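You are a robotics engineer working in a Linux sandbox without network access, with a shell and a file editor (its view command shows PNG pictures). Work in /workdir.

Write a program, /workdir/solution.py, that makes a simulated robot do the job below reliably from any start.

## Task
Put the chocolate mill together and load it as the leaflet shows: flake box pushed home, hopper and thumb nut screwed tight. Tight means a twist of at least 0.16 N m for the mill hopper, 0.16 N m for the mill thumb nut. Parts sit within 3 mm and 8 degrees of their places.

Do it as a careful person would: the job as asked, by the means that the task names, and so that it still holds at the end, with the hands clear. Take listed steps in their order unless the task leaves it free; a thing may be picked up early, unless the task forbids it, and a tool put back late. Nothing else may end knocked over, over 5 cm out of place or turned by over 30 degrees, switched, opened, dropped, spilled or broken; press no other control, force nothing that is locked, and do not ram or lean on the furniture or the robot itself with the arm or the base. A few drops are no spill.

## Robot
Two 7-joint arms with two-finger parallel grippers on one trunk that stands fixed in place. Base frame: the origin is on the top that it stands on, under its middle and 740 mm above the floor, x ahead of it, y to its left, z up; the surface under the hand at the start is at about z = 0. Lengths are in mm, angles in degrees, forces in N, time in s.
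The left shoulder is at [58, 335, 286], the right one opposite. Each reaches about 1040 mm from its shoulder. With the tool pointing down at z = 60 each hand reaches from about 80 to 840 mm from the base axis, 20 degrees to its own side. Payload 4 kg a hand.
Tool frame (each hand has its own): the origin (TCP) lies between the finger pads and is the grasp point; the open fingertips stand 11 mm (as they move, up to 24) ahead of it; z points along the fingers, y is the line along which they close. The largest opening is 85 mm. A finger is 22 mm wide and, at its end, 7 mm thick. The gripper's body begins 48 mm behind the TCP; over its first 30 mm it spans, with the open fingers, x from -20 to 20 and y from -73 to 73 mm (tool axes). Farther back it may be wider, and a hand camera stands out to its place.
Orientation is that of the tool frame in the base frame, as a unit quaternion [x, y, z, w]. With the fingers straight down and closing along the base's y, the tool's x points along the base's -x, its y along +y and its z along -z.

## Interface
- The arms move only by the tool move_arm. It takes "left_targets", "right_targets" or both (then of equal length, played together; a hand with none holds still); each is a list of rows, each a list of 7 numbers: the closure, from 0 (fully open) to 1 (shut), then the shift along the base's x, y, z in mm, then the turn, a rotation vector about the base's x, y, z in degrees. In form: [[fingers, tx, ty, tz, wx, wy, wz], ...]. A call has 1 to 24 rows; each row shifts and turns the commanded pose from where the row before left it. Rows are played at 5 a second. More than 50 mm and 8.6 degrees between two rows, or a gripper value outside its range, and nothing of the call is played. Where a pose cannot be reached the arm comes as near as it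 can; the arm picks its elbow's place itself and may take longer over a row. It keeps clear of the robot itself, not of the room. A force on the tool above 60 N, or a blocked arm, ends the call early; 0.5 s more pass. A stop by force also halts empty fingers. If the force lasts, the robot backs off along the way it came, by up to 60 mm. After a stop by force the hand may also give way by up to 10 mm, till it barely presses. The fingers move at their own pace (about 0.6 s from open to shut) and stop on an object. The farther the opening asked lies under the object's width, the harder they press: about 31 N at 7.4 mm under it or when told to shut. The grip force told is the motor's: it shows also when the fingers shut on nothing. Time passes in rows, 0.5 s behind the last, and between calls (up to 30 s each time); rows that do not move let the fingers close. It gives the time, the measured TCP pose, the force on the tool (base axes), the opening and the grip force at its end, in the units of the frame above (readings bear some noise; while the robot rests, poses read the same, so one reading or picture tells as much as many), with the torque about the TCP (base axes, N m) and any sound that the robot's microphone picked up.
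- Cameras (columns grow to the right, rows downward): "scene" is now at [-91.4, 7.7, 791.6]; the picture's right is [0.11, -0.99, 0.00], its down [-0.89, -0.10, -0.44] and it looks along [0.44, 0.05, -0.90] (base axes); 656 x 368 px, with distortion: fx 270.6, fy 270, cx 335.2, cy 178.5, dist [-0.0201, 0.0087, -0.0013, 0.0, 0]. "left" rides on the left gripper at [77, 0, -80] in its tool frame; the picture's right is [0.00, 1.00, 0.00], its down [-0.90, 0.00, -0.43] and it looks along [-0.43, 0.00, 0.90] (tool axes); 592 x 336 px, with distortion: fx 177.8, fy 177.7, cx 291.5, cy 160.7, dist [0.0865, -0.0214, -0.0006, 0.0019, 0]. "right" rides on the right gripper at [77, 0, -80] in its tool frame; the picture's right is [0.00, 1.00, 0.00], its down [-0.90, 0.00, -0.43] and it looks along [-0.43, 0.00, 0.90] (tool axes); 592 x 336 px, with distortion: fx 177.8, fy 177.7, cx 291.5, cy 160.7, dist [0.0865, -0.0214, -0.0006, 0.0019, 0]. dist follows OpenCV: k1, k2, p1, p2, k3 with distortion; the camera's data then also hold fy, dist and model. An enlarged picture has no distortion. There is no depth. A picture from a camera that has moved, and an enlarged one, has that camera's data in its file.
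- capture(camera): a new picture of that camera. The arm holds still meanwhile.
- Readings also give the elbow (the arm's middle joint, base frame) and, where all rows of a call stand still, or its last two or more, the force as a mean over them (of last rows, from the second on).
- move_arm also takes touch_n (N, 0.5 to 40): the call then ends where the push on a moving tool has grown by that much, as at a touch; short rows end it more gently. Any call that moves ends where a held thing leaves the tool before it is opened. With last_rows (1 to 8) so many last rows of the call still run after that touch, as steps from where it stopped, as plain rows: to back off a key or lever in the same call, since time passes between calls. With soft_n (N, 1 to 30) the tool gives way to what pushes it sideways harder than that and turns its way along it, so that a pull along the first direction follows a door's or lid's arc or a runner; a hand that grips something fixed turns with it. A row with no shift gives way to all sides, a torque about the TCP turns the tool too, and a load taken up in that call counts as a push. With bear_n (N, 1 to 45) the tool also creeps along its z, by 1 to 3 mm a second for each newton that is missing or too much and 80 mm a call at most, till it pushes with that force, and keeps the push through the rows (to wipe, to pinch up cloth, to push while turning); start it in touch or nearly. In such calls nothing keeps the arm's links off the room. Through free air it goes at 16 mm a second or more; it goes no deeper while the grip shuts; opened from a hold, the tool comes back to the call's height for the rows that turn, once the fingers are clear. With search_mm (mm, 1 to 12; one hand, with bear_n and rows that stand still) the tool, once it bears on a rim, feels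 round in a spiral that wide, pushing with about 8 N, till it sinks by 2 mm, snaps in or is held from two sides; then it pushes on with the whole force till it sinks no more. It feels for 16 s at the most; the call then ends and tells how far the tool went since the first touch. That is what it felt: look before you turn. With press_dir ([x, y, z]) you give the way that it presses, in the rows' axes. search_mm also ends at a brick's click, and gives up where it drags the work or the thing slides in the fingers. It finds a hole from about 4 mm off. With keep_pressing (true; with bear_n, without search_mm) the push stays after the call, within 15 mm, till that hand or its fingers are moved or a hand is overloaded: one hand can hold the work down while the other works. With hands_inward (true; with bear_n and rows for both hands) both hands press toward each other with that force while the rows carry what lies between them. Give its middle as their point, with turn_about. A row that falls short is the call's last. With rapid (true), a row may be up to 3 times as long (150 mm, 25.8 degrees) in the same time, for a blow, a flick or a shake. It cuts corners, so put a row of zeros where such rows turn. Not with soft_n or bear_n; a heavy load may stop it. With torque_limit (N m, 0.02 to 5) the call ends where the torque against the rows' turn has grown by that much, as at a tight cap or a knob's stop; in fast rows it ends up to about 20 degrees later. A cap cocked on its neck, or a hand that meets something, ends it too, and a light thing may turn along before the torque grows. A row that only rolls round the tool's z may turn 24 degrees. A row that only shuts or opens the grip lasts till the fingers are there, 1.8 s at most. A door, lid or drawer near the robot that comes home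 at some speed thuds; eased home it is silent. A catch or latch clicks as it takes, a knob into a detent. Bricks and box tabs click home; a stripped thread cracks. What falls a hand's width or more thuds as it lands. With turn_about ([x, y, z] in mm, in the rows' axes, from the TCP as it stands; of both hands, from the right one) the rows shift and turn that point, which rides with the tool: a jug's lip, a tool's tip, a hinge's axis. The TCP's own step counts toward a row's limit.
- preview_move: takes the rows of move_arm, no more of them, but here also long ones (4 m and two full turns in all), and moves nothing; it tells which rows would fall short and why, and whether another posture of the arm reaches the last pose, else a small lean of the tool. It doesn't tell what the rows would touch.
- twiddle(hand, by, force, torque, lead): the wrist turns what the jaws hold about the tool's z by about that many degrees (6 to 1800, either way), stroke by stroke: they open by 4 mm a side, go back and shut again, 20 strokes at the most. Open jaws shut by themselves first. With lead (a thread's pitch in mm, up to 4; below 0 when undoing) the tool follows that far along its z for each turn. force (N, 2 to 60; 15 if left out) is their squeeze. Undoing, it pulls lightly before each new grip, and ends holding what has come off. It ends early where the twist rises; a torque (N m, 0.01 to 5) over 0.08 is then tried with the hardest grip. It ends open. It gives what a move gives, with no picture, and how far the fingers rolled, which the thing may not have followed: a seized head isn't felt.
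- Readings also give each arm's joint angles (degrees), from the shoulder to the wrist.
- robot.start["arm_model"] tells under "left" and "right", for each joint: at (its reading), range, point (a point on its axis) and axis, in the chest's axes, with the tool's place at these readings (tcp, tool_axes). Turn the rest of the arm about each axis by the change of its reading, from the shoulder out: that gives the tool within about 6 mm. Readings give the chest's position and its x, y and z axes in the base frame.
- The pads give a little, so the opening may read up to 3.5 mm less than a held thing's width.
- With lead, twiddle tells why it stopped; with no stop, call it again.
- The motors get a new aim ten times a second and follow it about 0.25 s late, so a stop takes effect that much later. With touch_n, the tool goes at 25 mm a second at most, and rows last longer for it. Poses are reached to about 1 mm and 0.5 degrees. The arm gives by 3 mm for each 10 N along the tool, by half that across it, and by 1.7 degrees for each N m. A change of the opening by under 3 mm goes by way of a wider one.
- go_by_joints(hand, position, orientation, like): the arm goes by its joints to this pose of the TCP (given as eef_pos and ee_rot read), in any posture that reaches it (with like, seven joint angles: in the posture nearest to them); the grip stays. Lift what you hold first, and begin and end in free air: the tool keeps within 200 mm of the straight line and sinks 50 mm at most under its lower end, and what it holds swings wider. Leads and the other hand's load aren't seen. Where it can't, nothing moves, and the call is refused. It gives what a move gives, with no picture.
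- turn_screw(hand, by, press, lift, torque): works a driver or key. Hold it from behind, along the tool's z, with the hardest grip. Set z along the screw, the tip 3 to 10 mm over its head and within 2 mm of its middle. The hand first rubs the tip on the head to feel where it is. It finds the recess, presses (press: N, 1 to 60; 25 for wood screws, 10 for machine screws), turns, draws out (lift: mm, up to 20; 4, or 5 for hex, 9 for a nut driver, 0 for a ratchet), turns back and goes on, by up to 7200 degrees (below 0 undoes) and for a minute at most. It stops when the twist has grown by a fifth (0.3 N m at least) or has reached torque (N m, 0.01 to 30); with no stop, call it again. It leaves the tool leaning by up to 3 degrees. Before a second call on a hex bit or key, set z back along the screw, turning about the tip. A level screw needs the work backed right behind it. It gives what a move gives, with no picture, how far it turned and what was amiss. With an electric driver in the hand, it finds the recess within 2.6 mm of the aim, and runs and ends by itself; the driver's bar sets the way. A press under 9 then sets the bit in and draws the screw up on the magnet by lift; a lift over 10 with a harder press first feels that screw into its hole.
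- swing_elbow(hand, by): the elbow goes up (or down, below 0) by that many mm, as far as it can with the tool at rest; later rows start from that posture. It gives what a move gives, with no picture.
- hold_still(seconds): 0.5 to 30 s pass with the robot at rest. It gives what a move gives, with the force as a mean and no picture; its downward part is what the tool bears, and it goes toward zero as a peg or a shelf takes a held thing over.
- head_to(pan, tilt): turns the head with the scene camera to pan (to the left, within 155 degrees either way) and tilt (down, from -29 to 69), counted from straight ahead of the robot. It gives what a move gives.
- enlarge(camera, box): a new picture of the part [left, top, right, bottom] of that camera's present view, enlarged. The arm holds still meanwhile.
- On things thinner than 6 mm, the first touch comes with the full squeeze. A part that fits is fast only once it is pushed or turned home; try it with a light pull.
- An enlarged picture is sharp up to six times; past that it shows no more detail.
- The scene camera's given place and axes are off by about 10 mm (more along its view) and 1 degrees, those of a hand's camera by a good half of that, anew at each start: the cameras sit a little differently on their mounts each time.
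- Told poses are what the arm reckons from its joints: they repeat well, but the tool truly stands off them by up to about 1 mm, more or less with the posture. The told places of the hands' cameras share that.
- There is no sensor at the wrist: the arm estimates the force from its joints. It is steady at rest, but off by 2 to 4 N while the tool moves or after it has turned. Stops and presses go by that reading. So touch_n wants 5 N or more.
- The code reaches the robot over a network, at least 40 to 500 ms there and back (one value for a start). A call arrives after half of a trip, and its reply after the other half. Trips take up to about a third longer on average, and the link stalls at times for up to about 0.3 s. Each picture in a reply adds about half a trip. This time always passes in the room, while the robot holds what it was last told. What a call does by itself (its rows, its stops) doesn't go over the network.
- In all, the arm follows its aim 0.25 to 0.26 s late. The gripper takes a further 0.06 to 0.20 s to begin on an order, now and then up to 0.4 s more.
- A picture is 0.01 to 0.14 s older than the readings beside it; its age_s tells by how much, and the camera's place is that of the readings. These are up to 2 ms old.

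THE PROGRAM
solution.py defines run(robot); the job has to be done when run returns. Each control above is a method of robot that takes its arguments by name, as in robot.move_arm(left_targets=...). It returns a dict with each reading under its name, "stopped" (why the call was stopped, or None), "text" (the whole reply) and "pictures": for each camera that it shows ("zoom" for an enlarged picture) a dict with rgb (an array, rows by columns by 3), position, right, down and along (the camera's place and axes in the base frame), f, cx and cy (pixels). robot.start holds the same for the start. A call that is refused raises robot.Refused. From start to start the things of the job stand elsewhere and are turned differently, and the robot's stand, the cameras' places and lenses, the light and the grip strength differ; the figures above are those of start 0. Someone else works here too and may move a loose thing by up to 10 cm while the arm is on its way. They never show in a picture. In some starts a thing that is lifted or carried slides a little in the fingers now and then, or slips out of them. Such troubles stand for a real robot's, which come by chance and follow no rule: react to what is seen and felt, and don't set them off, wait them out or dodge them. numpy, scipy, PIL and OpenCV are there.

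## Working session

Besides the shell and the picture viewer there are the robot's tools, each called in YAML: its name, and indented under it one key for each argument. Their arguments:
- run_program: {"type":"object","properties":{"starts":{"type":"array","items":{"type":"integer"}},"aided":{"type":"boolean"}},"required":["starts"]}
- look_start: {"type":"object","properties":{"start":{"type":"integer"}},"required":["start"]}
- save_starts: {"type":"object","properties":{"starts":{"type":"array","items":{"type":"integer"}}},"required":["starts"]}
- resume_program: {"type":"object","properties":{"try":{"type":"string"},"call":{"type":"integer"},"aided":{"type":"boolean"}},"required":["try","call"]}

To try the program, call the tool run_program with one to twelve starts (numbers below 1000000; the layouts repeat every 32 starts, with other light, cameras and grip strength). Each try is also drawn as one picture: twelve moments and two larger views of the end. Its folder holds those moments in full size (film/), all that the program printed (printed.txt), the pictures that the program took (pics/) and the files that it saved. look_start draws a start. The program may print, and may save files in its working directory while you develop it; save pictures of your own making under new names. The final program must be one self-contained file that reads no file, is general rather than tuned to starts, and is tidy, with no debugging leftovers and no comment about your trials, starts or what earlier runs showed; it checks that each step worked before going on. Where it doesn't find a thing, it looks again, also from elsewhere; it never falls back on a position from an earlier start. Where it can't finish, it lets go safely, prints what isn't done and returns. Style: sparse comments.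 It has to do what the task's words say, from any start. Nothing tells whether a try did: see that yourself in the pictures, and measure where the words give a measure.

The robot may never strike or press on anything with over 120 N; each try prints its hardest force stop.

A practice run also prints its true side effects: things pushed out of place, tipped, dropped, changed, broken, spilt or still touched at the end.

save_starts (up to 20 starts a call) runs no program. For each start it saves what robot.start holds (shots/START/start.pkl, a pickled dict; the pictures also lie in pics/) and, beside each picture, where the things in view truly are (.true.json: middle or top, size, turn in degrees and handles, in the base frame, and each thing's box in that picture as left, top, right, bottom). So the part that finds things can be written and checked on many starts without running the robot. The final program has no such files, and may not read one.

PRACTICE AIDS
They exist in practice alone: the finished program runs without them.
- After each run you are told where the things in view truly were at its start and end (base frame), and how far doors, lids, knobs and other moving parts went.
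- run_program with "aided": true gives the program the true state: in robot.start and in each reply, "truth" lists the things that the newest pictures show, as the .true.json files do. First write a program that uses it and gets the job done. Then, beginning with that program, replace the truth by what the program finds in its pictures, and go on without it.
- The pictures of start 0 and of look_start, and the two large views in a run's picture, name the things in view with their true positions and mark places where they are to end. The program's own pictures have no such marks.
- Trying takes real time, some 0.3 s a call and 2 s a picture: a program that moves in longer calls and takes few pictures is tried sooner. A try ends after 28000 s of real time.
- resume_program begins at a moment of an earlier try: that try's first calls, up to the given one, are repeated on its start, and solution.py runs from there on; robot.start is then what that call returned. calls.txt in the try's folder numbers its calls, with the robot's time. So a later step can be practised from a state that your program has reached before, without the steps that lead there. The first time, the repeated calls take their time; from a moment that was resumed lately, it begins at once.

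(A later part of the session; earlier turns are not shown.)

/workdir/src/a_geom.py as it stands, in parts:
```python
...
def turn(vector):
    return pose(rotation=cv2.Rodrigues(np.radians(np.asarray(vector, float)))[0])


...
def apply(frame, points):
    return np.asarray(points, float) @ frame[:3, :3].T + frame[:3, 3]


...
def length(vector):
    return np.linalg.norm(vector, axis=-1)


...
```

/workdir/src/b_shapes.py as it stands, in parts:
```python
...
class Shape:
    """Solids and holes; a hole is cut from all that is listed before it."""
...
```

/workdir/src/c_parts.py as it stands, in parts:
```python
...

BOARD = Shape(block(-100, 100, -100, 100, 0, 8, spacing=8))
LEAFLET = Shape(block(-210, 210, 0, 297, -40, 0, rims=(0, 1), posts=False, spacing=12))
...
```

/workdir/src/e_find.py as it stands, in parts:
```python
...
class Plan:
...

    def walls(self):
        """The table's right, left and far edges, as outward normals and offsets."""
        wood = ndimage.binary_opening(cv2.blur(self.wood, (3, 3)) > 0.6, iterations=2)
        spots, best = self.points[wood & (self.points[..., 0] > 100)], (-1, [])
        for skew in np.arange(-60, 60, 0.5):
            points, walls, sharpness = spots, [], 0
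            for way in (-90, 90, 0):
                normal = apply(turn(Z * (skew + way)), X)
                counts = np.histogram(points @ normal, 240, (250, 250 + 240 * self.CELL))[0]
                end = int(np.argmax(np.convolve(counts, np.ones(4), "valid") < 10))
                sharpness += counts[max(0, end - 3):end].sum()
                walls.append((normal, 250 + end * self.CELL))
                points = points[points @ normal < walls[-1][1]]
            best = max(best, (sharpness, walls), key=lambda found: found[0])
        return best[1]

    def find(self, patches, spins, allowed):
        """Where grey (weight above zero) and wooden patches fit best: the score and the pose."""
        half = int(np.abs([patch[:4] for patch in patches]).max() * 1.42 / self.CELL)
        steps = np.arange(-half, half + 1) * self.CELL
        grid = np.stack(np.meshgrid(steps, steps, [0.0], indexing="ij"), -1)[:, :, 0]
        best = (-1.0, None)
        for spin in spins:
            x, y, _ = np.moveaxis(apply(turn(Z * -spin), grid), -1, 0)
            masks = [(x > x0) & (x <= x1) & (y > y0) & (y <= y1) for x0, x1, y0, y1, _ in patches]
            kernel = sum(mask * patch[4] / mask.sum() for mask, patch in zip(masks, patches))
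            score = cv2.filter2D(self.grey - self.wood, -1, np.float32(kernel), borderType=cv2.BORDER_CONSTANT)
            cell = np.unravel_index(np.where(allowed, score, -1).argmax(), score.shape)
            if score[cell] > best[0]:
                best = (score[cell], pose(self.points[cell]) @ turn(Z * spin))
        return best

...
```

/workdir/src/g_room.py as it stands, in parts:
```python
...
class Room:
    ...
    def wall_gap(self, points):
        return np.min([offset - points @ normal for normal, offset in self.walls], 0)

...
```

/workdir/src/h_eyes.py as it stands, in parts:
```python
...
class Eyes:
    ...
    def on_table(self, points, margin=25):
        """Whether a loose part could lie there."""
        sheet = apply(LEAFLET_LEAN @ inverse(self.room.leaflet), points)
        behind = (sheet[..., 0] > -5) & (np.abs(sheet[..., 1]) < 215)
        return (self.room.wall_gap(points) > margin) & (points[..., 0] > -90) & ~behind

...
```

```bash
cd /workdir && cat tools/build.py tools/lib.py tools/mont.py tools/dims.py tools/tab.py tmp/t.py; cat tools/explib.py tmp/e.py; ls shots/0 shots/0/pics; cat shots/0/pics/*scene*.true.json | head -60
```

```text
import sys,glob
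src=''.join(open(f).read() for f in sorted(glob.glob('/workdir/src/*.py')))
open('/workdir/solution.py','w').write((src+''.join(open(f).read() for f in sys.argv[1:])).rstrip()+'\n')
import pickle,sys,glob,json,time,os
sys.path.insert(0,'/workdir/tools')
from mont import *
for _f in sorted(glob.glob('/workdir/src/*.py')): exec(compile(open(_f).read(),_f,'exec'))
np.set_printoptions(precision=2,suppress=True,linewidth=170)
def draw(view,items,k=1,col=(0,255,255),d0=0.4):
    im=cv2.resize(view.rgb,None,fx=k,fy=k,interpolation=cv2.INTER_CUBIC)
    for sh,T in items:
        p,d=sh.edges(apply(inverse(T),view.frame[:3,3]))
        ok=view.covers(apply(T,p)); p,d=p[ok],d[ok]
        a=(view.project(apply(T,p-d0*d))+0.5)*k-0.5;b=(view.project(apply(T,p+d0*d))+0.5)*k-0.5
        for u,v in zip(a,b): cv2.line(im,tuple((u*16).astype(int).tolist()),tuple((v*16).astype(int).tolist()),col,1,cv2.LINE_AA,4)
    return Image.fromarray(im)
def shot(s):
    st=pickle.load(open(f'/workdir/shots/{s}/start.pkl','rb')); d={}
    for f in glob.glob(f'/workdir/shots/{s}/pics/*.true.json'):
        for t in json.load(open(f))['things']: d[t['name']]=t
    return st,d
TRUE={'base':'chocolate mill base','flake box':'mill flake box','grating disc':'grating disc','hopper':'mill hopper','chocolate wheel':'white chocolate wheel','press plate':'mill press plate','crank':'mill crank','thumb nut':'mill thumb nut'}
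def true_frame(th,t): return pose(t['centre'])@turn(Z*t['yaw'])@pose(-th.shape.middle)
class Fake:
    class Refused(Exception): pass
    def __init__(s,st): s.start=st
def world(st):
    r=Fake(st); rd=dict(st); arms=[Arm(r,h,rd) for h in('left','right')]; room=Room(arms,[make_base(),*make_parts()]); return room,Eyes(r,room)
import sys
from PIL import Image, ImageDraw
def mont(files,out,cols=2,scale=1.0,label=True):
    ims=[Image.open(f).convert('RGB') if isinstance(f,str) else f for f in files]
    ims=[i.resize((int(i.width*scale),int(i.height*scale)),Image.LANCZOS) for i in ims]
    w=max(i.width for i in ims);h=max(i.height for i in ims)
    rows=(len(ims)+cols-1)//cols
    M=Image.new('RGB',(w*cols,h*rows))
    d=ImageDraw.Draw(M)
    for k,i in enumerate(ims):
        M.paste(i,((k%cols)*w,(k//cols)*h))
        if label and isinstance(files[k],str):
            d.text(((k%cols)*w+2,(k//cols)*h+2),files[k][-32:],fill=(255,255,0))
    M.save(out)
if __name__=='__main__':
    mont(sys.argv[4:],sys.argv[1],int(sys.argv[2]),float(sys.argv[3]))
import pickle,sys
sys.path.insert(0,'tools')
from mont import *
for f in ('a_geom','b_shapes','d_view'): exec(open(f'src/{f}.py').read())
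np.set_printoptions(precision=2,suppress=True,linewidth=170)
MOUNT=pose((77,0,-80),Rotation.from_matrix(np.array([[0,-0.9028,-0.43],[1,0,0],[0,-0.43,0.9028]])).as_matrix())
def draw(view,items,k=1,crop=None):
    im=cv2.resize(view.rgb,None,fx=k,fy=k,interpolation=cv2.INTER_CUBIC)
    for sh,T in items:
        p,d=sh.edges(apply(inverse(T),view.frame[:3,3]))
        a=(view.project(apply(T,p-0.4*d))+0.5)*k-0.5;b=(view.project(apply(T,p+0.4*d))+0.5)*k-0.5
        for u,v in zip(a,b): cv2.line(im,tuple((u*16).astype(int).tolist()),tuple((v*16).astype(int).tolist()),(0,255,255),1,cv2.LINE_AA,4)
    return Image.fromarray(im)
def alledges(sh,eye): return np.concatenate([e[0] for p in sh.pieces for e in p.edges(eye)])
def dimfit(make,D,free,T,logs,Xc,calib=False,told=False,blurs=(2,1.5,1,1,.7,.7,.5,.5,.35,.35,.25,.25),perview=0.0,give=None):
    D=dict(D); V=np.zeros((len(logs),3))
    for blur in blurs:
        sh=make(**D); A=[];tr=[]
        shs=[]
        for k in free:
            s2=make(**{**D,k:D[k]+0.01})
            for p,q in zip(s2.pieces,sh.pieces): p.steps=q.steps
            shs.append(s2)
        views=[]
        for i,l in enumerate(logs):
            H=camera_frame(l['pic'])@inverse(MOUNT) if told else pose(l['p'],l['R'])
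            v=View(l['pic'],nudged(H,V[i])@Xc); views.append(v); t=Trace(sh,T,v,3*blur)
            eye=apply(inverse(T),v.frame[:3,3]); P0=alledges(sh,eye)
            idx=np.argmin(length(apply(T,P0)[None]-t.points[:,None]),1)
            Jd=np.stack([(((alledges(s2,eye)-P0)[idx]@T[:3,:3].T)*t.pull).sum(1)*100 for s2 in shs],1) if free else np.zeros((len(idx),0))
            Jp=np.c_[t.pull,np.radians(np.cross(t.points-T[:3,3],t.pull))]
            Jc=-np.c_[t.pull@H[:3,:3],np.radians(np.cross(t.points-v.frame[:3,3],t.pull))@H[:3,:3]]*calib
            Jv=np.zeros((len(idx),V.size)); Jv[:,3*i:3*i+3]=-t.pull
            A.append(np.c_[Jp,Jc,Jv,Jd]);tr.append(t)
        J=np.concatenate(A);x=np.zeros(J.shape[1])
        reg=np.r_[np.full(6,0.01) if give is None else 1/np.array(give)**2,np.full(6,0.01),np.full(V.size,1/max(perview,1e-3)**2),np.full(len(free),0.3)]
        x0=np.r_[np.zeros(12),V.ravel(),np.zeros(len(free))]
        for _ in range(8):
            aim,sure=map(np.concatenate,zip(*(t.match(a@x,blur) for t,a in zip(tr,A))))
            W=J.T*sure; x=np.linalg.solve(W@J+np.diag(reg),W@aim-reg*x0)
        T=nudged(T,x[:3],x[3:6]);Xc=nudged(Xc,x[6:9],x[9:12]);V+=x[12:12+V.size].reshape(-1,3)
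        for k,d in zip(free,x[12+V.size:]): D[k]+=d
    print({k:round(float(v),2) for k,v in D.items()},'\n  pos',T[:3,3],turn_vector(T),'score',round(float(sure.mean()),3),'cam',Xc[:3,3],turn_vector(Xc@inverse(MOUNT)),'V',np.abs(V).max().round(2))
    return D,T,Xc,views
import json,glob,pickle,numpy as np
T={}
for s in range(16):
    d={}
    for f in glob.glob(f'shots/{s}/pics/*.true.json'):
        for t in json.load(open(f))['things']:
            d[t['name']]=t
    T[s]=d
names=sorted({n for d in T.values() for n in d})
for n in names:
    print(n)
    for s in T:
        t=T[s].get(n)
        if t: print('  ',s,[int(v) for v in t['centre']],[int(v) for v in t['size']],t['yaw'],t.get('tilt'),t.get('foot_top_z'),{k:v for k,v in t.items() if k not in('name','centre','size','yaw','tilt','foot_top_z','box')})
for s in T:
    st=pickle.load(open(f'shots/{s}/start.pkl','rb'))
    p=st['pictures']
    print(s,st['head pan, tilt'],st['left_eef_pos'],st['right_eef_pos'],p['scene']['position'],p['scene']['f'],p['scene']['rgb'].shape,p['left']['f'],p['left']['rgb'].shape, st['chest position'])
exec(open('tools/lib.py').read())
for s in range(16):
    st,tr=shot(s); room,eyes=world(st); t=time.time()
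    P=Plan(eyes.view(st['pictures']['scene'])); room.walls=P.walls(); sk=heading(room.walls[2][0])
    room.leaflet=P.leaflet(sk,room.wall_gap(P.points)); B=P.boards(eyes.on_table(P.points,100)&eyes.on_table(P.points+90*room.walls[2][0],0))
    F=room.leaflet@inverse(LEAFLET_LEAN); L=tr['chocolate mill leaflet']
    bt=np.array([t['centre'] for n,t in tr.items() if 'board' in n])
    print(s,round(sk,1),[int(w[1]) for w in room.walls],apply(inverse(F),L['centre'])[:2].round(),round(heading(F[:3,0])-90-L['yaw']),[(bt-b[:3,3])[np.argmin(length(bt-b[:3,3]))][:2].round() for b in B],round(time.time()-t,1))
import numpy as np, pickle, time
from scipy.spatial.transform import Rotation as Rot
DOWN = np.diag([1.,-1.,-1.])
def Rz(a): return Rot.from_euler('z',a,degrees=True).as_matrix()
def Ry(a): return Rot.from_euler('y',a,degrees=True).as_matrix()
def Rx(a): return Rot.from_euler('x',a,degrees=True).as_matrix()
def tool(yaw,pitch=0): return Rz(yaw)@DOWN@Ry(pitch)
CAM=np.array([77,0,-80.]); ALONG=np.array([-0.43,0,0.9028])
class B:
    def __init__(s,robot):
        s.r=robot; s.last=robot.start; s.grip={h:0. for h in('left','right')}; s.truth={}; s.log=[]
        s.note(robot.start)
    def note(s,r):
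        if 'left_eef_pos' in r: s.last=r
        for t in r.get('truth',[]) or []: s.truth[t['name']]=t
        return r
    def pose(s,h): return np.array(s.last[h+'_eef_pos']),Rot.from_quat(s.last[h+'_ee_rot']).as_matrix()
    def show(s,h,tag=''):
        r=s.last
        print(tag,'t',r['clock'],r[h+'_eef_pos'],'F',r[h+'_wrist_force'],'M',r[h+'_moment'],'w',r[h+'_grip_width'],r[h+'_grasp_force'],'J',r[h+'_joint angles'],'E',r[h+'_elbow'],'stop',r['stopped'])
        ex=[l for l in r['text'].split('\n') if not l.startswith(('clock','left_','right_','chest','head'))]
        if ex: print('    ',ex)
    def move(s,h,p=None,R=None,g=None,step=45,ang=8,tail=0,**k):
        p0,R0=s.pose(h)
        p=p0 if p is None else np.array(p,float); R=R0 if R is None else R
        if g is not None: s.grip[h]=g
        w=Rot.from_matrix(R@R0.T).as_rotvec(degrees=True)
        n=int(max(1,np.ceil(np.linalg.norm(p-p0)/step),np.ceil(np.linalg.norm(w)/ang)))
        rows=[[s.grip[h],*((p-p0)/n),*(w/n)]]*n+[[s.grip[h],0,0,0,0,0,0]]*tail
        rows=[[float(v) for v in r] for r in rows]
        for i in range(0,len(rows),24):
            r=s.note(s.r.move_arm(**{h+'_targets':rows[i:i+24]},**k))
            if r['stopped']: break
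        return r
    def goto(s,h,p,R,**k):
        return s.note(s.r.go_by_joints(hand=h,position=[float(v) for v in p],orientation=[float(v) for v in Rot.from_matrix(R).as_quat()],**k))
    def zoom(s,h,P,rad,tag=''):
        p,R=s.pose(h); q=R.T@(np.array(P)-p)-CAM
        x,y,z=q[1],q@np.array([-0.9028,0,-0.43]),q@ALONG
        a,b=x/z,y/z; r2=a*a+b*b; d=1+0.0865*r2-0.0214*r2*r2
        u,v=291.5+177.8*a*d,160.7+177.7*b*d; k=max(28,rad/z*177.8)
        box=[int(max(0,u-k*1.76)),int(max(0,v-k)),int(min(592,u+k*1.76)),int(min(336,v+k))]
        r=s.note(s.r.enlarge(camera=h,box=box))
        s.log.append(dict(tag=tag,hand=h,p=p,R=R,pic=r['pictures']['zoom'],truth=r.get('truth'),box=box,w=s.last[h+'_grip_width']))
        return r
    def cap(s,h,tag=''):
        r=s.note(s.r.capture(camera=h))
        p,R=s.pose(h) if h!='scene' else (None,None)
        s.log.append(dict(tag=tag,hand=h,p=p,R=R,pic=r['pictures'][h],truth=r.get('truth')))
        return r
    def szoom(s,P,rad,tag=''):
        c=s.scene if hasattr(s,'scene') else s.cap('scene')['pictures']['scene']
        s.scene=c
        q=np.array(P)-c['position']; z=q@c['along']; u=c['cx']+c['f']*(q@c['right'])/z; v=c['cy']+c['f']*(q@c['down'])/z
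        k=max(31,rad/z*c['f'])
        r=s.note(s.r.enlarge(camera='scene',box=[int(max(0,u-k*1.76)),int(max(0,v-k)),int(min(656,u+k*1.76)),int(min(368,v+k))]))
        s.log.append(dict(tag=tag,hand='scene',pic=r['pictures']['zoom'],truth=r.get('truth')))
        return r
    def view(s,h,P,dist,yaw,pitch):
        R=tool(yaw,pitch); p=np.array(P)-R@(CAM+ALONG*dist)
        return p,R
    def save(s,name='log.pkl'): pickle.dump(s.log,open(name,'wb'))
SIGN={'left':np.array([-1,1,1,1,1,1,1.]),'right':np.array([1,1,-1,1,-1,1,-1.])}
SH={'left':np.array([60,330,285.8]),'right':np.array([60,-330,285.8])}
L1,L2,L3=420.8,314.4,309.5
def fk(h,q):
    a=np.array(q)*SIGN[h]
    R=Rz(a[0])@Ry(a[1]); e=SH[h]+R@[0,0,L1]
    R=R@Rz(a[2])@Ry(a[3]); w=e+R@[0,0,L2]
    R=R@Rz(a[4])@Ry(a[5])@Rz(a[6]+180)
    return w+R@[0,0,L3],R,e,w
def ik(h,p,R,sw=0):
    w=np.array(p)-R[:,2]*L3; d=w-SH[h]; D=np.linalg.norm(d)
    c=(D*D-L1*L1-L2*L2)/(2*L1*L2)
    if abs(c)>=1: return None
    a4=np.degrees(np.arccos(c)); u=d/D
    up=np.array([0,0,1.])-u*u[2]; up/=np.linalg.norm(up)
    up=Rot.from_rotvec(u*np.radians(sw)).apply(up)
    x=(L1*L1-L2*L2+D*D)/(2*D); e=u*x+up*np.sqrt(L1*L1-x*x)
    z=e/L1; y=np.cross(up,u); M=np.stack([np.cross(y,z),y,z],1)
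    best=None
    for sg in (1,-1):
        a2=sg*np.degrees(np.arccos(np.clip(z[2],-1,1))); a1=np.degrees(np.arctan2(sg*z[1],sg*z[0]))
        N=(Rz(a1)@Ry(a2)).T@M; a3=np.degrees(np.arctan2(N[1,0],N[0,0]))
        if best is None or abs(a3)<abs(best[2]): best=(a1,a2,a3)
    N=(M@Ry(a4)).T@R@Rz(180)
    a6=np.degrees(np.arccos(np.clip(N[2,2],-1,1))); a5=np.degrees(np.arctan2(N[1,2],N[0,2])); a7=np.degrees(np.arctan2(N[2,1],-N[2,0]))
    return np.array([*best,a4,a5,a6,a7])*SIGN[h]
def ok(q): return q is not None and q[3]<141 and abs(q[5])<113 and abs(q[6])<168 and abs(q[4])<168
def jgo(b,h,p,R,sw=0):
    q=ik(h,p,R,sw)
    if not ok(q): print('no ik',h,np.round(p),None if q is None else np.round(q)); return False
    try: b.goto(h,p,R,like=[float(v) for v in q])
    except b.r.Refused as e: print('refused',e); return False
    print('want',np.round(q),np.round(p,1)); b.show(h)
    return True
def view(P,dist,yaw,pitch,up=10):
    R=tool(yaw,pitch); return np.array(P)-R@(CAM+Ry(up)@ALONG*dist),R
import builtins
_f=open('out.txt','w')
def print(*a): builtins.print(*a,file=_f,flush=True)
def show(s,h,tag=''):
    r=s.last; R=s.pose(h)[1]
    ex=[l for l in r['text'].split('\n') if not l.startswith(('clock','left_','right_','chest','head','left joints','right joints'))]
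    print(tag,r['clock'],r[h+'_eef_pos'],round(np.degrees(np.arctan2(R[1,0],R[0,0]))),'F',r[h+'_wrist_force'],'Mz',r[h+'_moment'][2],'w',r[h+'_grip_width'],r[h+'_grasp_force'],ex or '')
B.show=show
def tip(w): return 10.5+np.sqrt(57.15**2-(w/2-4.9)**2)-43.04
def G(w): return float(np.clip(1-w/85,0,1))
def swing(b,h,p,yaw):
    p0,R0=b.pose(h); az=lambda p:np.degrees(np.arctan2(p[1]-SH[h][1],p[0]-60)); wr=lambda a:(a+180)%360-180
    y0=az(p0)+wr(np.degrees(np.arctan2(R0[1,0],R0[0,0]))-az(p0)); y1=az(p)+wr(yaw-az(p))
    b.move(h,(p0+p)/2,tool((y0+y1)/2)); b.move(h,p,tool(y1)); b.move(h,p,tool(y1))
def tr(b,*names):
    b.cap('scene')
    for n in names: t=b.truth[n]; print('   truth',n,t['centre'],t['yaw'],t['tilt'],t['foot_top_z'],{k:v for k,v in t.items() if k not in('name','centre','size','yaw','tilt','foot_top_z','box')})
def pick(b,h,xy,ztip,w,yaw,op=None):
    b.grip[h]=G(op or w+16); swing(b,h,np.r_[xy[:2],240],yaw); b.move(h,[*xy[:2],ztip+tip(w)],tool(yaw),step=30); b.show(h,'at'); b.move(h,g=1); b.show(h,'shut'); b.move(h,[*xy[:2],240],step=30); b.show(h,'up')
def up(b,h,w): b.move(h,g=G(w)); b.show(h,'open'); b.move(h,[*b.pose(h)[0][:2],240],step=30)
def run(robot):
    b=B(robot); T=dict(b.truth); BASE='chocolate mill base'
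    jgo(b,'left',[400,330,300],tool(0)); jgo(b,'right',[400,-330,300],tool(0))
    by=T[BASE]['yaw']; S=np.array(T[BASE]['centre'])*[1,1,0]+Rz(by)@[0,22.5,0]; W=lambda x,y,z:S+Rz(by)@[x,y,z]
    print(S)
    h='right'; n='mill flake box'; t=T[n]
    pick(b,h,np.array(t['centre'])+Rz(t['yaw'])@[0,10.5-22,0],15,57,t['yaw']-90)
    z=14+15+tip(57)
    swing(b,h,W(0,-114,240),by-90); b.move(h,W(0,-114,z+4),step=30); b.zoom(h,W(0,-70,30),80); b.move(h,W(0,-114,z-4),step=1,touch_n=6); b.show(h,'touch')
    b.move(h,W(0,-114,z+1.2)); b.show(h); b.move(h,W(0,-70,z+1.2),step=4,touch_n=8); b.show(h,'in'); b.move(h,g=G(72)); b.move(h,W(0,-80,110)); b.move(h,W(0,-128,110),g=1); b.move(h,W(0,-128,14+12+24)); tr(b,n,BASE)
    for y in (-100,-90,-84,-82,-80,-78,-77,-76,-75,-74,-73):
        b.move(h,W(0,y,50),step=2,tail=2); b.show(h,y)
    tr(b,n,BASE); b.move(h,W(0,-100,50)); b.zoom(h,W(0,-44,35),50); b.move(h,W(0,-100,240)); tr(b,n,BASE)
    n='grating disc'; t=T[n]
    pick(b,h,np.array(t['centre']),8,18,74); swing(b,h,W(0,0,240),45); z=8+tip(18)
    b.move(h,W(0,0,156+z)); b.zoom(h,W(0,0,160),45); b.move(h,W(0,0,140+z),step=1,touch_n=6); b.show(h,'thread')
    if b.last['stopped']: b.move(h,tail=3,bear_n=6,search_mm=3); b.show(h,'search')
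    b.move(h,W(0,0,109),step=4,touch_n=8); b.show(h,'low'); tr(b,n); up(b,h,30); tr(b,n,BASE); b.zoom(h,W(0,0,65),45)
    swing(b,h,np.array([400,-330,300]),0)
    h='left'; n='mill hopper'; t=T[n]
    pick(b,h,np.array(t['centre']),33,59,-60); swing(b,h,W(0,0,240),-20); z=33+tip(59)
    b.move(h,W(0,0,72+z),step=20); b.zoom(h,W(0,0,85),55); b.move(h,W(0,0,58+z),step=1,touch_n=6); b.show(h,'hop touch'); tr(b,n)
    b.move(h,tail=3,bear_n=6,search_mm=3); b.show(h,'search'); tr(b,n)
    for i in range(4):
        b.note(robot.twiddle(hand=h,by=300,force=25,torque=0.25,lead=2)); b.show(h,'tw'); tr(b,n,BASE)
    up(b,h,75); b.szoom(W(0,0,80),80)
    b.save()
shots/0:
pics
start.pkl

shots/0/pics:
000_left.json
000_left.png
000_left.true.json
000_right.json
000_right.png
000_right.true.json
000_scene.json
000_scene.png
000_scene.true.json
{"time_s": 0.0, "things": [{"name": "chocolate mill base", "centre": [234.0, -21.0, 77.0], "size": [130.0, 165.0, 153.0], "yaw": 42.0, "tilt": 0, "foot_top_z": [0.0, 153.0], "box": [321, 172, 390, 234]}, {"name": "mill flake box", "centre": [342.0, 184.0, 23.0], "size": [57.0, 100.0, 35.0], "yaw": -88.0, "tilt": 11, "foot_top_z": [0.0, 46.0], "box": [284, 145, 306, 177]}, {"name": "grating disc", "centre": [394.0, 427.0, 9.0], "size": [54.0, 51.0, 18.0], "yaw": 24.0, "tilt": 0, "foot_top_z": [0.0, 18.0], "box": [220, 138, 236, 152]}, {"name": "white chocolate wheel", "centre": [250.0, -412.0, 13.0], "size": [45.0, 43.0, 26.0], "yaw": -40.0, "tilt": 0, "foot_top_z": [0.0, 26.0], "box": [476, 201, 495, 218]}, {"name": "mill press plate", "centre": [559.0, -331.0, 26.0], "size": [46.0, 43.0, 51.0], "yaw": -71.0, "tilt": 0, "foot_top_z": [0.0, 51.0], "box": [442, 117, 457, 133]}, {"name": "mill crank", "centre": [233.0, -270.0, 26.0], "size": [85.0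, 26.0, 43.0], "yaw": -33.0, "tilt": 6, "foot_top_z": [0.0, 52.0], "box": [426, 196, 451, 223]}, {"name": "mill hopper", "centre": [100.0, 217.0, 24.0], "size": [59.0, 59.0, 48.0], "yaw": 73.0, "tilt": 0, "foot_top_z": [0.0, 48.0], "box": [255, 222, 279, 246]}, {"name": "mill thumb nut", "centre": [394.0, -423.0, 8.0], "size": [30.0, 30.0, 16.0], "yaw": -73.0, "tilt": 0, "foot_top_z": [0.0, 16.0], "box": [477, 163, 488, 173]}, {"name": "chocolate mill leaflet", "centre": [616.0, -34.0, 133.0], "size": [420.0, 193.0, 265.0], "yaw": -94.0, "tilt": 0, "foot_top_z": [0.0, 265.0], "box": [305, 23, 448, 137]}, {"name": "marble crank board", "centre": [368.0, -264.0, 4.0], "size": [200.0, 200.0, 8.0], "yaw": -90.0, "tilt": 0, "foot_top_z": [0.0, 8.0], "box": [402, 143, 468, 204]}, {"name": "marble disc board", "centre": [269.0, 306.0, 4.0], "size": [200.0, 200.0, 8.0], "yaw": -93.0, "tilt": 0, "foot_top_z": [0.0, 8.0], "box": [212, 150, 288, 216]}]}
```

View /workdir/start0/pics/000_scene.png

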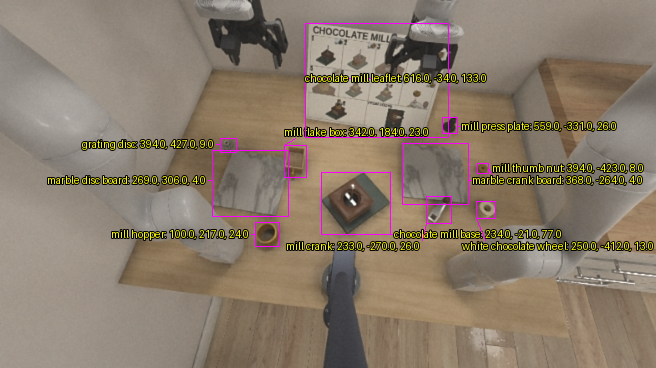

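View /workdir/tmp/a.png

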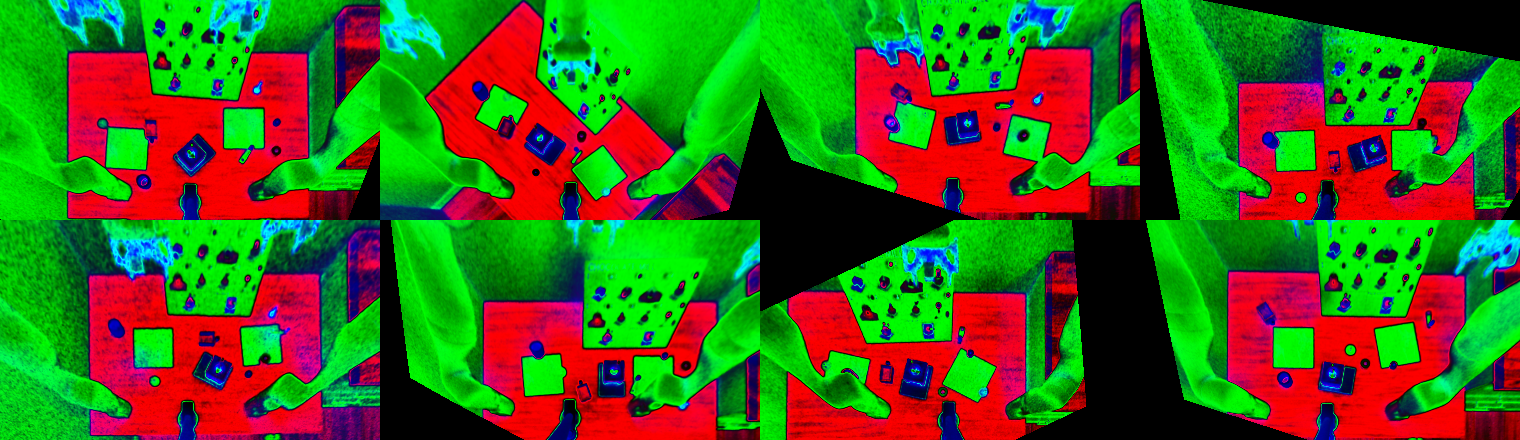

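```bash
cd /workdir && python3 - <<'E'
import re
s=open('src/e_find.py').read()
a=s.index('    def walls(self):'); b=s.index('    def find(self, patches')
s=s[:a]+'''    def walls(self):
        """The table's right, left and far edges, as outward normals and offsets."""
        wood = ndimage.binary_opening(cv2.blur(self.wood, (3, 3)) > 0.6, iterations=2)
        labels = ndimage.label(ndimage.binary_dilation(wood, iterations=2))[0]
        near = wood & (length(self.points) < 480) & (self.points[..., 0] > 100)
        spots, best = self.points[wood & (self.points[..., 0] > 100)], (-np.inf, [])
        for skew in np.arange(-60, 60, 0.5):
            points, walls, sharpness = spots, [], 0
            for way in (-90, 90, 0):
                normal = apply(turn(Z * (skew + way)), X)
                counts = np.histogram(points @ normal, 200, (250, 250 + 200 * self.CELL))[0]
                inside = np.convolve(counts, np.ones(4) / 4)[:200]
                outside = np.convolve(counts, np.ones(8) / 8)[9:]
                bare = np.flatnonzero(outside < 1.5)
                ends = [end for end in bare if inside[end] > 8] or [*bare, len(outside)]
                sharpness += inside[ends[0]]
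                walls.append((normal, 250 + (ends[0] + 1) * self.CELL))
                points = points[points @ normal < walls[-1][1]]
            best = max(best, (sharpness, walls), key=lambda found: found[0])
        return best[1]

'''+s[b:]
s=s.replace('''        labels = ndimage.label(ndimage.binary_dilation(wood, iterations=2))[0]
        near = wood & (length(self.points) < 480) & (self.points[..., 0] > 100)
''','')
open('src/e_find.py','w').write(s)
E
python3 tmp/t.py; python3 tools/tab.py | tail -16
```

```text
0 0.0 [585, 610, 735] [102.  -2.] 0 [array([10.,  1.]), array([11., -9.])] 0.9
1 0.5 [565, 595, 655] [ 77. -11.] 1 [array([-19., -10.]), array([-13.,  -6.])] 0.8
2 -45.5 [255, 870, 535] [91.  8.] 0 [array([7., 1.]), array([10., 11.]), array([ 396., -331.]), array([ 371., -543.])] 1.0
3 0.0 [700, 470, 755] [82. 17.] 0 [array([-17.,  18.]), array([-13.,  15.])] 0.8
4 -0.5 [485, 705, 655] [84.  5.] 0 [array([-8.,  5.]), array([-9., -2.])] 0.8
5 0.0 [635, 530, 750] [89.  5.] 0 [array([-6.,  3.]), array([-7.,  6.])] 0.9
6 0.5 [610, 575, 740] [98. 14.] 0 [array([8., 9.]), array([ 7., 14.])] 0.8
7 2.0 [320, 435, 595] [ 95. -18.] 1 [array([   1., -596.])] 0.6
8 0.5 [650, 495, 725] [102. -22.] 1 [array([  7., -14.]), array([  1., -22.])] 0.8
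9 0.0 [730, 430, 590] [90. -0.] 1 [array([  -9., -552.]), array([ 0., -1.])] 0.8
10 -0.5 [365, 810, 635] [99. -9.] 0 [array([ 6., -8.])] 0.6
11 0.0 [415, 780, 750] [90. 17.] -1 [array([ 2., 23.]), array([-1., 14.])] 0.9
12 -0.5 [420, 735, 690] [90.  3.] -1 [array([-6., -0.]), array([-8.,  3.])] 0.8
13 -1.0 [660, 520, 735] [104.  -8.] -1 [array([  6., -13.]), array([12., -9.])] 0.8
14 0.5 [660, 495, 730] [104.  -9.] 0 [array([ 6., -8.]), array([ 7., -8.])] 0.8
15 -1.0 [635, 535, 690] [97. 18.] -1 [array([ 7., 14.]), array([-4., 14.])] 0.8
0 [6.4, 63.7] [395.0, 234.4, 362.9] [445.1, -118.8, 317.3] [-91.4   7.7 791.6] 270.6 (368, 656, 3) 177.8 (336, 592, 3) [0.1, 0.0, 285.8]
1 [4.4, 68.0] [432.2, 156.1, 282.6] [494.7, -224.7, 314.5] [-97.7   4.8 786.7] 293.4 (368, 656, 3) 177.8 (336, 592, 3) [-0.1, -0.0, 285.8]
2 [13.1, 64.3] [444.9, 470.9, 287.6] [377.1, 4.4, 270.3] [-93.8  15.5 790.9] 260.6 (368, 656, 3) 177.8 (336, 592, 3) [0.0, -0.0, 285.7]
3 [-17.3, 51.4] [430.2, 161.8, 264.4] [405.7, -218.3, 353.3] [-78.7 -25.3 808.3] 247.4 (368, 656, 3) 177.8 (336, 592, 3) [0.0, 0.1, 285.9]
4 [5.6, 59.6] [416.7, 468.5, 286.0] [374.7, 39.9, 267.0] [-85.7   7.3 796.7] 248.8 (368, 656, 3) 177.8 (336, 592, 3) [0.0, -0.1, 285.9]
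5 [-6.4, 68.0] [471.9, 270.9, 351.9] [448.5, -101.0, 317.2] [-97.8  -7.  786.7] 313.4 (368, 656, 3) 177.8 (336, 592, 3) [-0.2, 0.0, 285.9]
6 [-0.8, 63.3] [409.9, 208.1, 304.9] [428.7, -167.2, 339.9] [-90.4  -1.  792.2] 292.7 (368, 656, 3) 177.8 (336, 592, 3) [0.2, -0.1, 285.7]
7 [-10.9, 69.3] [457.2, -49.7, 368.1] [474.5, -574.6, 313.8] [-100.6  -11.4  785.3] 307.4 (368, 656, 3) 177.8 (336, 592, 3) [0.0, -0.2, 285.9]
8 [-2.7, 61.5] [363.3, 100.6, 366.9] [466.8, -278.0, 344.2] [-87.9  -3.4 794.4] 233.9 (368, 656, 3) 177.8 (336, 592, 3) [0.0, -0.2, 285.8]
9 [-28.0, 60.7] [452.1, -79.4, 360.7] [391.0, -557.9, 330.1] [-95.4 -34.4 795.4] 238.0 (368, 656, 3) 177.8 (336, 592, 3) [-0.0, 0.1, 285.7]
10 [25.3, 68.8] [422.6, 622.5, 320.2] [371.9, 56.9, 319.5] [-104.5   26.2  785.9] 305.6 (368, 656, 3) 177.8 (336, 592, 3) [0.2, 0.1, 285.8]
11 [20.5, 58.2] [385.4, 494.5, 361.3] [376.4, 3.0, 354.4] [-88.2  26.9 798.8] 244.2 (368, 656, 3) 177.8 (336, 592, 3) [0.0, 0.1, 285.8]
12 [20.1, 62.1] [414.4, 586.2, 321.4] [375.6, 22.9, 278.4] [-93.   24.4 793.6] 249.9 (368, 656, 3) 177.8 (336, 592, 3) [0.1, -0.0, 286.0]
13 [-18.1, 60.4] [542.3, 36.3, 308.9] [439.2, -453.9, 305.6] [-90.1 -22.8 795.8] 287.3 (368, 656, 3) 177.8 (336, 592, 3) [-0.1, -0.1, 285.9]
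14 [-9.1, 61.7] [458.7, 33.9, 367.5] [353.7, -293.3, 348.0] [-89.1 -11.4 794. ] 311.1 (368, 656, 3) 177.8 (336, 592, 3) [-0.1, -0.2, 285.8]
15 [-16.5, 59.0] [424.0, 177.2, 332.2] [429.3, -164.7, 259.4] [-87.6 -21.5 797.5] 303.7 (368, 656, 3) 177.8 (336, 592, 3) [0.1, 0.2, 285.9]
```

```bash
cd /workdir && python3 - <<'E'
s=open('src/e_find.py').read()
a=s.index('    def walls(self):'); b=s.index('    def find(self, patches')
s=s[:a]+'''    def walls(self):
        """The table's right, left and far edges, as outward normals and offsets."""
        wood = ndimage.binary_opening(cv2.blur(self.wood, (3, 3)) > 0.6, iterations=2)
        spots, offsets = self.points[wood & (self.points[..., 0] > 0)], np.arange(200, 1100, self.CELL)
        fitting = np.abs(offsets + offsets[:, None] - TABLE_WIDTH) < 0.12 * TABLE_WIDTH

        def ending(points, normal):
            counts = np.histogram(points @ normal, np.arange(180, 1160, self.CELL))[0]
            sums = np.convolve(counts, np.ones(4), "valid")
            return (sums[:-9] - sums[5:-4] - 2 * sums[9:])[:len(offsets)]

        found = []
        for skew in np.arange(-60, 60, 0.5):
            ahead, left, _ = turn(Z * skew)[:3, :3].T
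            sides = np.where(fitting, ending(spots, -left)[:, None] + ending(spots, left), -np.inf)
            to_right, to_left = offsets[list(np.unravel_index(sides.argmax(), sides.shape))]
            far = ending(spots[(spots @ left < to_left) & (spots @ left > -to_right)], ahead)
            found.append((sides.max() + far.max(), [(-left, to_right), (left, to_left), (ahead, offsets[far.argmax()])]))
        return max(found, key=lambda entry: entry[0])[1]

'''+s[b:]
open('src/e_find.py','w').write(s)
s=open('src/c_parts.py').read()
s=s.replace("BOARD = Shape(","TABLE_WIDTH, TABLE_DEPTH = 1200, 830\nBOARD = Shape(")
open('src/c_parts.py','w').write(s)
s=open('src/h_eyes.py').read()
s=s.replace('''        return (self.room.wall_gap(points) > margin) & (points[..., 0] > -90) & ~behind''','''        ahead, far = self.room.walls[2]
        inside = np.minimum(self.room.wall_gap(points), points @ ahead + TABLE_DEPTH - far)
        return (inside > margin) & (points[..., 0] > -90) & ~behind''')
open('src/h_eyes.py','w').write(s)
E
python3 tmp/t.py
```

```text
0 0.0 [585, 610, 735] [102.  -2.] 0 [array([10.,  1.]), array([11., -9.])] 0.8
1 0.5 [565, 595, 655] [ 77. -11.] 1 [array([-19., -10.]), array([-13.,  -6.])] 0.8
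2 -45.0 [200, 870, 535] [89.  8.] 0 [array([7., 1.]), array([10., 11.])] 0.8
3 0.0 [700, 470, 755] [82. 17.] 0 [array([-17.,  18.]), array([-13.,  15.])] 0.8
4 -0.5 [480, 705, 655] [84.  5.] 0 [array([-8.,  5.]), array([-9., -2.])] 0.7
5 0.0 [635, 530, 750] [89.  5.] 0 [array([-6.,  3.]), array([-7.,  6.])] 0.8
6 0.5 [610, 575, 740] [98. 14.] 0 [array([8., 9.]), array([ 7., 14.])] 0.9
7 0.5 [710, 445, 585] [ 95. -18.] 1 [array([   1., -596.]), array([  0., -15.])] 0.8
8 0.5 [650, 495, 725] [102. -22.] 1 [array([  7., -14.]), array([  1., -22.])] 0.8
9 0.0 [730, 430, 590] [90. -0.] 1 [array([  -9., -552.]), array([ 0., -1.])] 0.8
10 -0.5 [365, 815, 635] [99. -9.] 0 [array([ 6., -8.])] 0.6
11 0.0 [415, 780, 750] [90. 17.] -1 [array([ 2., 23.]), array([-1., 14.])] 0.8
12 0.0 [430, 735, 695] [90.  3.] 0 [array([-6., -0.]), array([-8.,  3.])] 0.8
13 -1.0 [660, 520, 735] [104.  -8.] -1 [array([  6., -13.]), array([12., -9.])] 0.8
14 0.0 [665, 505, 730] [104.  -9.] 0 [array([ 6., -8.]), array([ 7., -8.])] 0.8
15 -1.0 [635, 535, 690] [97. 18.] -1 [array([ 7., 14.]), array([-4., 14.])] 0.7
```

```bash
cd /workdir && python3 tools/tab.py | awk '/chocolate mill base/{f=1} /chocolate mill leaflet/{f=1} /grating disc/{f=0} f' ; cat runs/005_start8/out.txt | cut -c1-220 | tail -42; ls runs/005_start8 runs/005_start8/pics | head -30
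```

```text
chocolate mill base
   0 [234, -21, 77] [130, 165, 153] 42.0 0 [0.0, 153.0] {}
   1 [224, -40, 77] [130, 165, 153] -54.0 0 [0.0, 153.0] {}
   2 [279, 129, 77] [130, 165, 153] -35.0 0 [0.0, 153.0] {}
   3 [337, -44, 77] [130, 165, 153] -171.0 0 [0.0, 153.0] {}
   4 [208, 152, 77] [130, 165, 153] -4.0 0 [0.0, 153.0] {}
   5 [243, -23, 77] [130, 165, 153] -122.0 0 [0.0, 153.0] {}
   6 [407, -52, 77] [130, 165, 153] -111.0 0 [0.0, 153.0] {}
   7 [227, -196, 77] [130, 165, 153] -162.0 0 [0.0, 153.0] {}
   8 [246, -129, 77] [130, 165, 153] 152.0 0 [0.0, 153.0] {}
   9 [196, -204, 77] [130, 165, 153] -90.0 0 [0.0, 153.0] {}
   10 [203, 157, 77] [130, 165, 153] -102.0 0 [0.0, 153.0] {}
   11 [244, 172, 77] [130, 165, 153] 77.0 0 [0.0, 153.0] {}
   12 [344, 207, 77] [130, 165, 153] -3.0 0 [0.0, 153.0] {}
   13 [215, -45, 77] [130, 165, 153] -9.0 0 [0.0, 153.0] {}
   14 [257, -109, 77] [130, 165, 153] -15.0 0 [0.0, 153.0] {}
   15 [288, -116, 77] [130, 165, 153] 1.0 0 [0.0, 153.0] {}
chocolate mill leaflet
   0 [616, -34, 133] [420, 193, 265] -94.0 0 [0.0, 265.0] {}
   1 [522, 33, 133] [420, 193, 265] -90.0 0 [0.0, 265.0] {}
   2 [549, -37, 133] [420, 193, 265] -134.0 0 [0.0, 265.0] {}
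   3 [618, -90, 133] [420, 193, 265] -85.0 0 [0.0, 265.0] {}
   4 [513, 96, 133] [420, 193, 265] -88.0 0 [0.0, 265.0] {}
   5 [627, -74, 133] [420, 193, 265] -90.0 0 [0.0, 265.0] {}
   6 [631, -7, 133] [420, 193, 265] -90.0 0 [0.0, 265.0] {}
   7 [471, -202, 133] [420, 193, 265] -90.0 0 [0.0, 265.0] {}
   8 [627, -116, 133] [420, 193, 265] -92.0 0 [0.0, 265.0] {}
   9 [454, -269, 133] [420, 193, 265] -89.0 0 [0.0, 265.0] {}
   10 [490, 198, 133] [420, 193, 265] -88.0 0 [0.0, 265.0] {}
   11 [623, 146, 133] [420, 193, 265] -91.0 0 [0.0, 265.0] {}
   12 [562, 108, 133] [420, 193, 265] -90.0 0 [0.0, 265.0] {}
   13 [624, -176, 133] [420, 193, 265] -90.0 0 [0.0, 265.0] {}
   14 [624, -177, 133] [420, 193, 265] -90.0 0 [0.0, 265.0] {}
   15 [573, -70, 133] [420, 193, 265] -89.0 0 [0.0, 265.0] {}
-82 53.7 [274.2, -77.0, 50.2] 62 F [-0.5, 1.2, -1.0] Mz -0.05 w 0.0 18.7 
-80 55.0 [272.6, -78.1, 49.7] 62 F [-0.6, 1.1, -1.0] Mz 0.09 w 0.0 18.3 
-78 56.2 [271.9, -80.2, 50.0] 62 F [-0.3, 0.4, -1.3] Mz 0.02 w 0.0 18.4 
-77 57.4 [271.8, -80.1, 49.9] 62 F [-0.3, 0.4, -0.9] Mz 0.02 w 0.0 18.4 
-76 58.7 [271.5, -82.0, 49.9] 62 F [0.3, 2.8, -1.3] Mz -0.03 w 0.0 13.0 
-75 59.9 [271.0, -81.8, 50.0] 62 F [2.0, 3.3, -1.1] Mz 0.01 w 0.0 12.8 
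-74 61.1 [270.9, -81.9, 50.6] 62 F [3.7, 5.5, -1.8] Mz -0.01 w 0.0 13.3 
-73 62.6 [270.7, -82.0, 50.6] 62 F [4.9, 7.8, -1.9] Mz 0.01 w 0.0 12.5 
   truth mill flake box [241.0, -136.0, 34.0] 152.0 0 [16.0, 52.0] {}
   truth chocolate mill base [246.0, -129.0, 77.0] 152.0 0 [0.0, 153.0] {}
   truth mill flake box [241.0, -136.0, 34.0] 152.0 0 [16.0, 51.0] {}
   truth chocolate mill base [246.0, -129.0, 77.0] 152.0 0 [0.0, 153.0] {}
at 72.5 [201.1, 166.2, 32.2] 74 F [-0.3, 1.6, 0.6] Mz 0.15 w 34.1 0.0 
shut 73.8 [201.3, 166.9, 32.4] 74 F [-0.9, 0.8, 0.3] Mz 0.09 w 0.0 18.1 
up 76.0 [201.5, 166.6, 240.2] 74 F [-0.2, 1.4, 0.4] Mz -0.01 w 0.0 18.2 
thread 84.1 [235.9, -149.3, 177.4] 45 F [-0.1, 1.0, 2.4] Mz -0.03 w 0.0 18.2 ["stopped in row 13 (right hand): the force on the tool changed by as much as was asked; the commanded pose now lies on the row's line, as far 
search 101.3 [239.8, -148.1, 177.4] 45 F [-1.3, 2.0, 6.8] Mz -0.05 w 0.0 18.8 ['the right tool went since the first touch: [3.9, 1.0, 0.0]']
low 102.4 [239.9, -149.4, 177.4] 45 F [-0.2, 0.8, 0.4] Mz -0.16 w 0.0 18.5 ["stopped in row 2 (right hand): the force on the tool changed by as much as was asked; the commanded pose now lies on the row's line, as far alo
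   truth grating disc [212.0, 231.0, 9.0] 62.0 0 [0.0, 18.0] {}
open 103.9 [239.8, -149.4, 177.3] 45 F [-0.5, 0.9, -1.0] Mz -0.14 w 30.0 0.1 
   truth grating disc [212.0, 231.0, 9.0] 62.0 0 [0.0, 18.0] {}
   truth chocolate mill base [246.0, -129.0, 77.0] 152.0 0 [0.0, 153.0] {}
at 114.9 [454.3, 346.4, 51.4] -60 F [1.4, -0.6, 2.0] Mz -0.12 w 75.1 0.0 
shut 116.6 [454.3, 347.0, 51.9] -60 F [1.5, -1.4, 1.9] Mz -0.03 w 57.6 22.9 
up 118.7 [454.4, 346.7, 241.3] -60 F [1.0, -0.1, -0.5] Mz 0.15 w 57.6 22.5 
hop touch 127.8 [237.5, -148.9, 121.4] -20 F [3.1, -0.9, 0.2] Mz 0.06 w 57.6 22.4 ["stopped in row 7 (left hand): the force on the tool changed by as much as was asked; the commanded pose now lies on the row's line, as f
   truth mill hopper [235.0, -149.0, 93.0] -32.0 0 [69.0, 117.0] {}
search 145.2 [236.6, -148.2, 119.9] -22 F [-1.6, 3.8, 9.3] Mz -0.15 w 56.8 21.3 ['the left tool went since the first touch: [-0.9, 0.5, -1.6]']
   truth mill hopper [235.0, -149.0, 93.0] -37.0 0 [69.0, 117.0] {}
tw 166.9 [236.3, -148.0, 117.3] -142 F [-1.8, -1.1, 1.8] Mz -0.13 w 71.6 0.1 ['fingers rolled: 300.0', 'strokes: 3']
   truth mill hopper [235.0, -149.0, 91.0] 23.0 0 [67.0, 115.0] {}
   truth chocolate mill base [246.0, -129.0, 77.0] 151.0 0 [0.0, 153.0] {}
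tw 189.1 [236.4, -148.0, 115.0] 98 F [-1.4, -0.4, -0.2] Mz -0.19 w 71.6 0.1 ['fingers rolled: 300.0', 'strokes: 3']
   truth mill hopper [235.0, -149.0, 89.0] 83.0 0 [65.0, 113.0] {}
   truth chocolate mill base [246.0, -129.0, 77.0] 151.0 0 [0.0, 153.0] {}
tw 215.1 [236.2, -148.6, 114.5] -133 F [-1.8, -1.5, 0.3] Mz -0.07 w 71.6 0.1 ['fingers rolled: 100.0', 'strokes: 3', 'stopped: the twist at the wrist rose to the torque asked for']
   truth mill hopper [235.0, -149.0, 88.0] -29.0 0 [64.0, 112.0] {}
   truth chocolate mill base [246.0, -129.0, 77.0] 151.0 0 [0.0, 153.0] {}
tw 226.8 [235.7, -148.8, 114.3] -136 F [-0.6, -0.6, 0.1] Mz -0.11 w 71.6 0.1 ['fingers rolled: 2.0', 'strokes: 2', 'stopped: the twist at the wrist rose to the torque asked for']
   truth mill hopper [235.0, -149.0, 88.0] -31.0 0 [64.0, 112.0] {}
   truth chocolate mill base [246.0, -129.0, 77.0] 151.0 0 [0.0, 153.0] {}
open 228.3 [235.7, -148.8, 114.3] -136 F [-0.5, -0.5, 0.0] Mz -0.08 w 75.7 0.0 
runs/005_start8:
calls.txt
film
film.png
log.pkl
out.txt
pics
printed.txt
solution.py

runs/005_start8/pics:
000_left.json
000_left.png
000_right.json
000_right.png
000_scene.json
000_scene.png
018_zoom.json
018_zoom.png
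027_scene.json
027_scene.png
042_scene.json
042_scene.png
044_zoom.json
044_zoom.png
046_scene.json
046_scene.png
059_zoom.json
059_zoom.png
065_scene.json
```

```bash
cd /workdir && python3 tools/mont.py tmp/a.png 3 0.9 shots/{10,11,9,13,2,3}/pics/000_scene.png shots/{7,9,13}/pics/000_right.png
```

```text
(no output)
```

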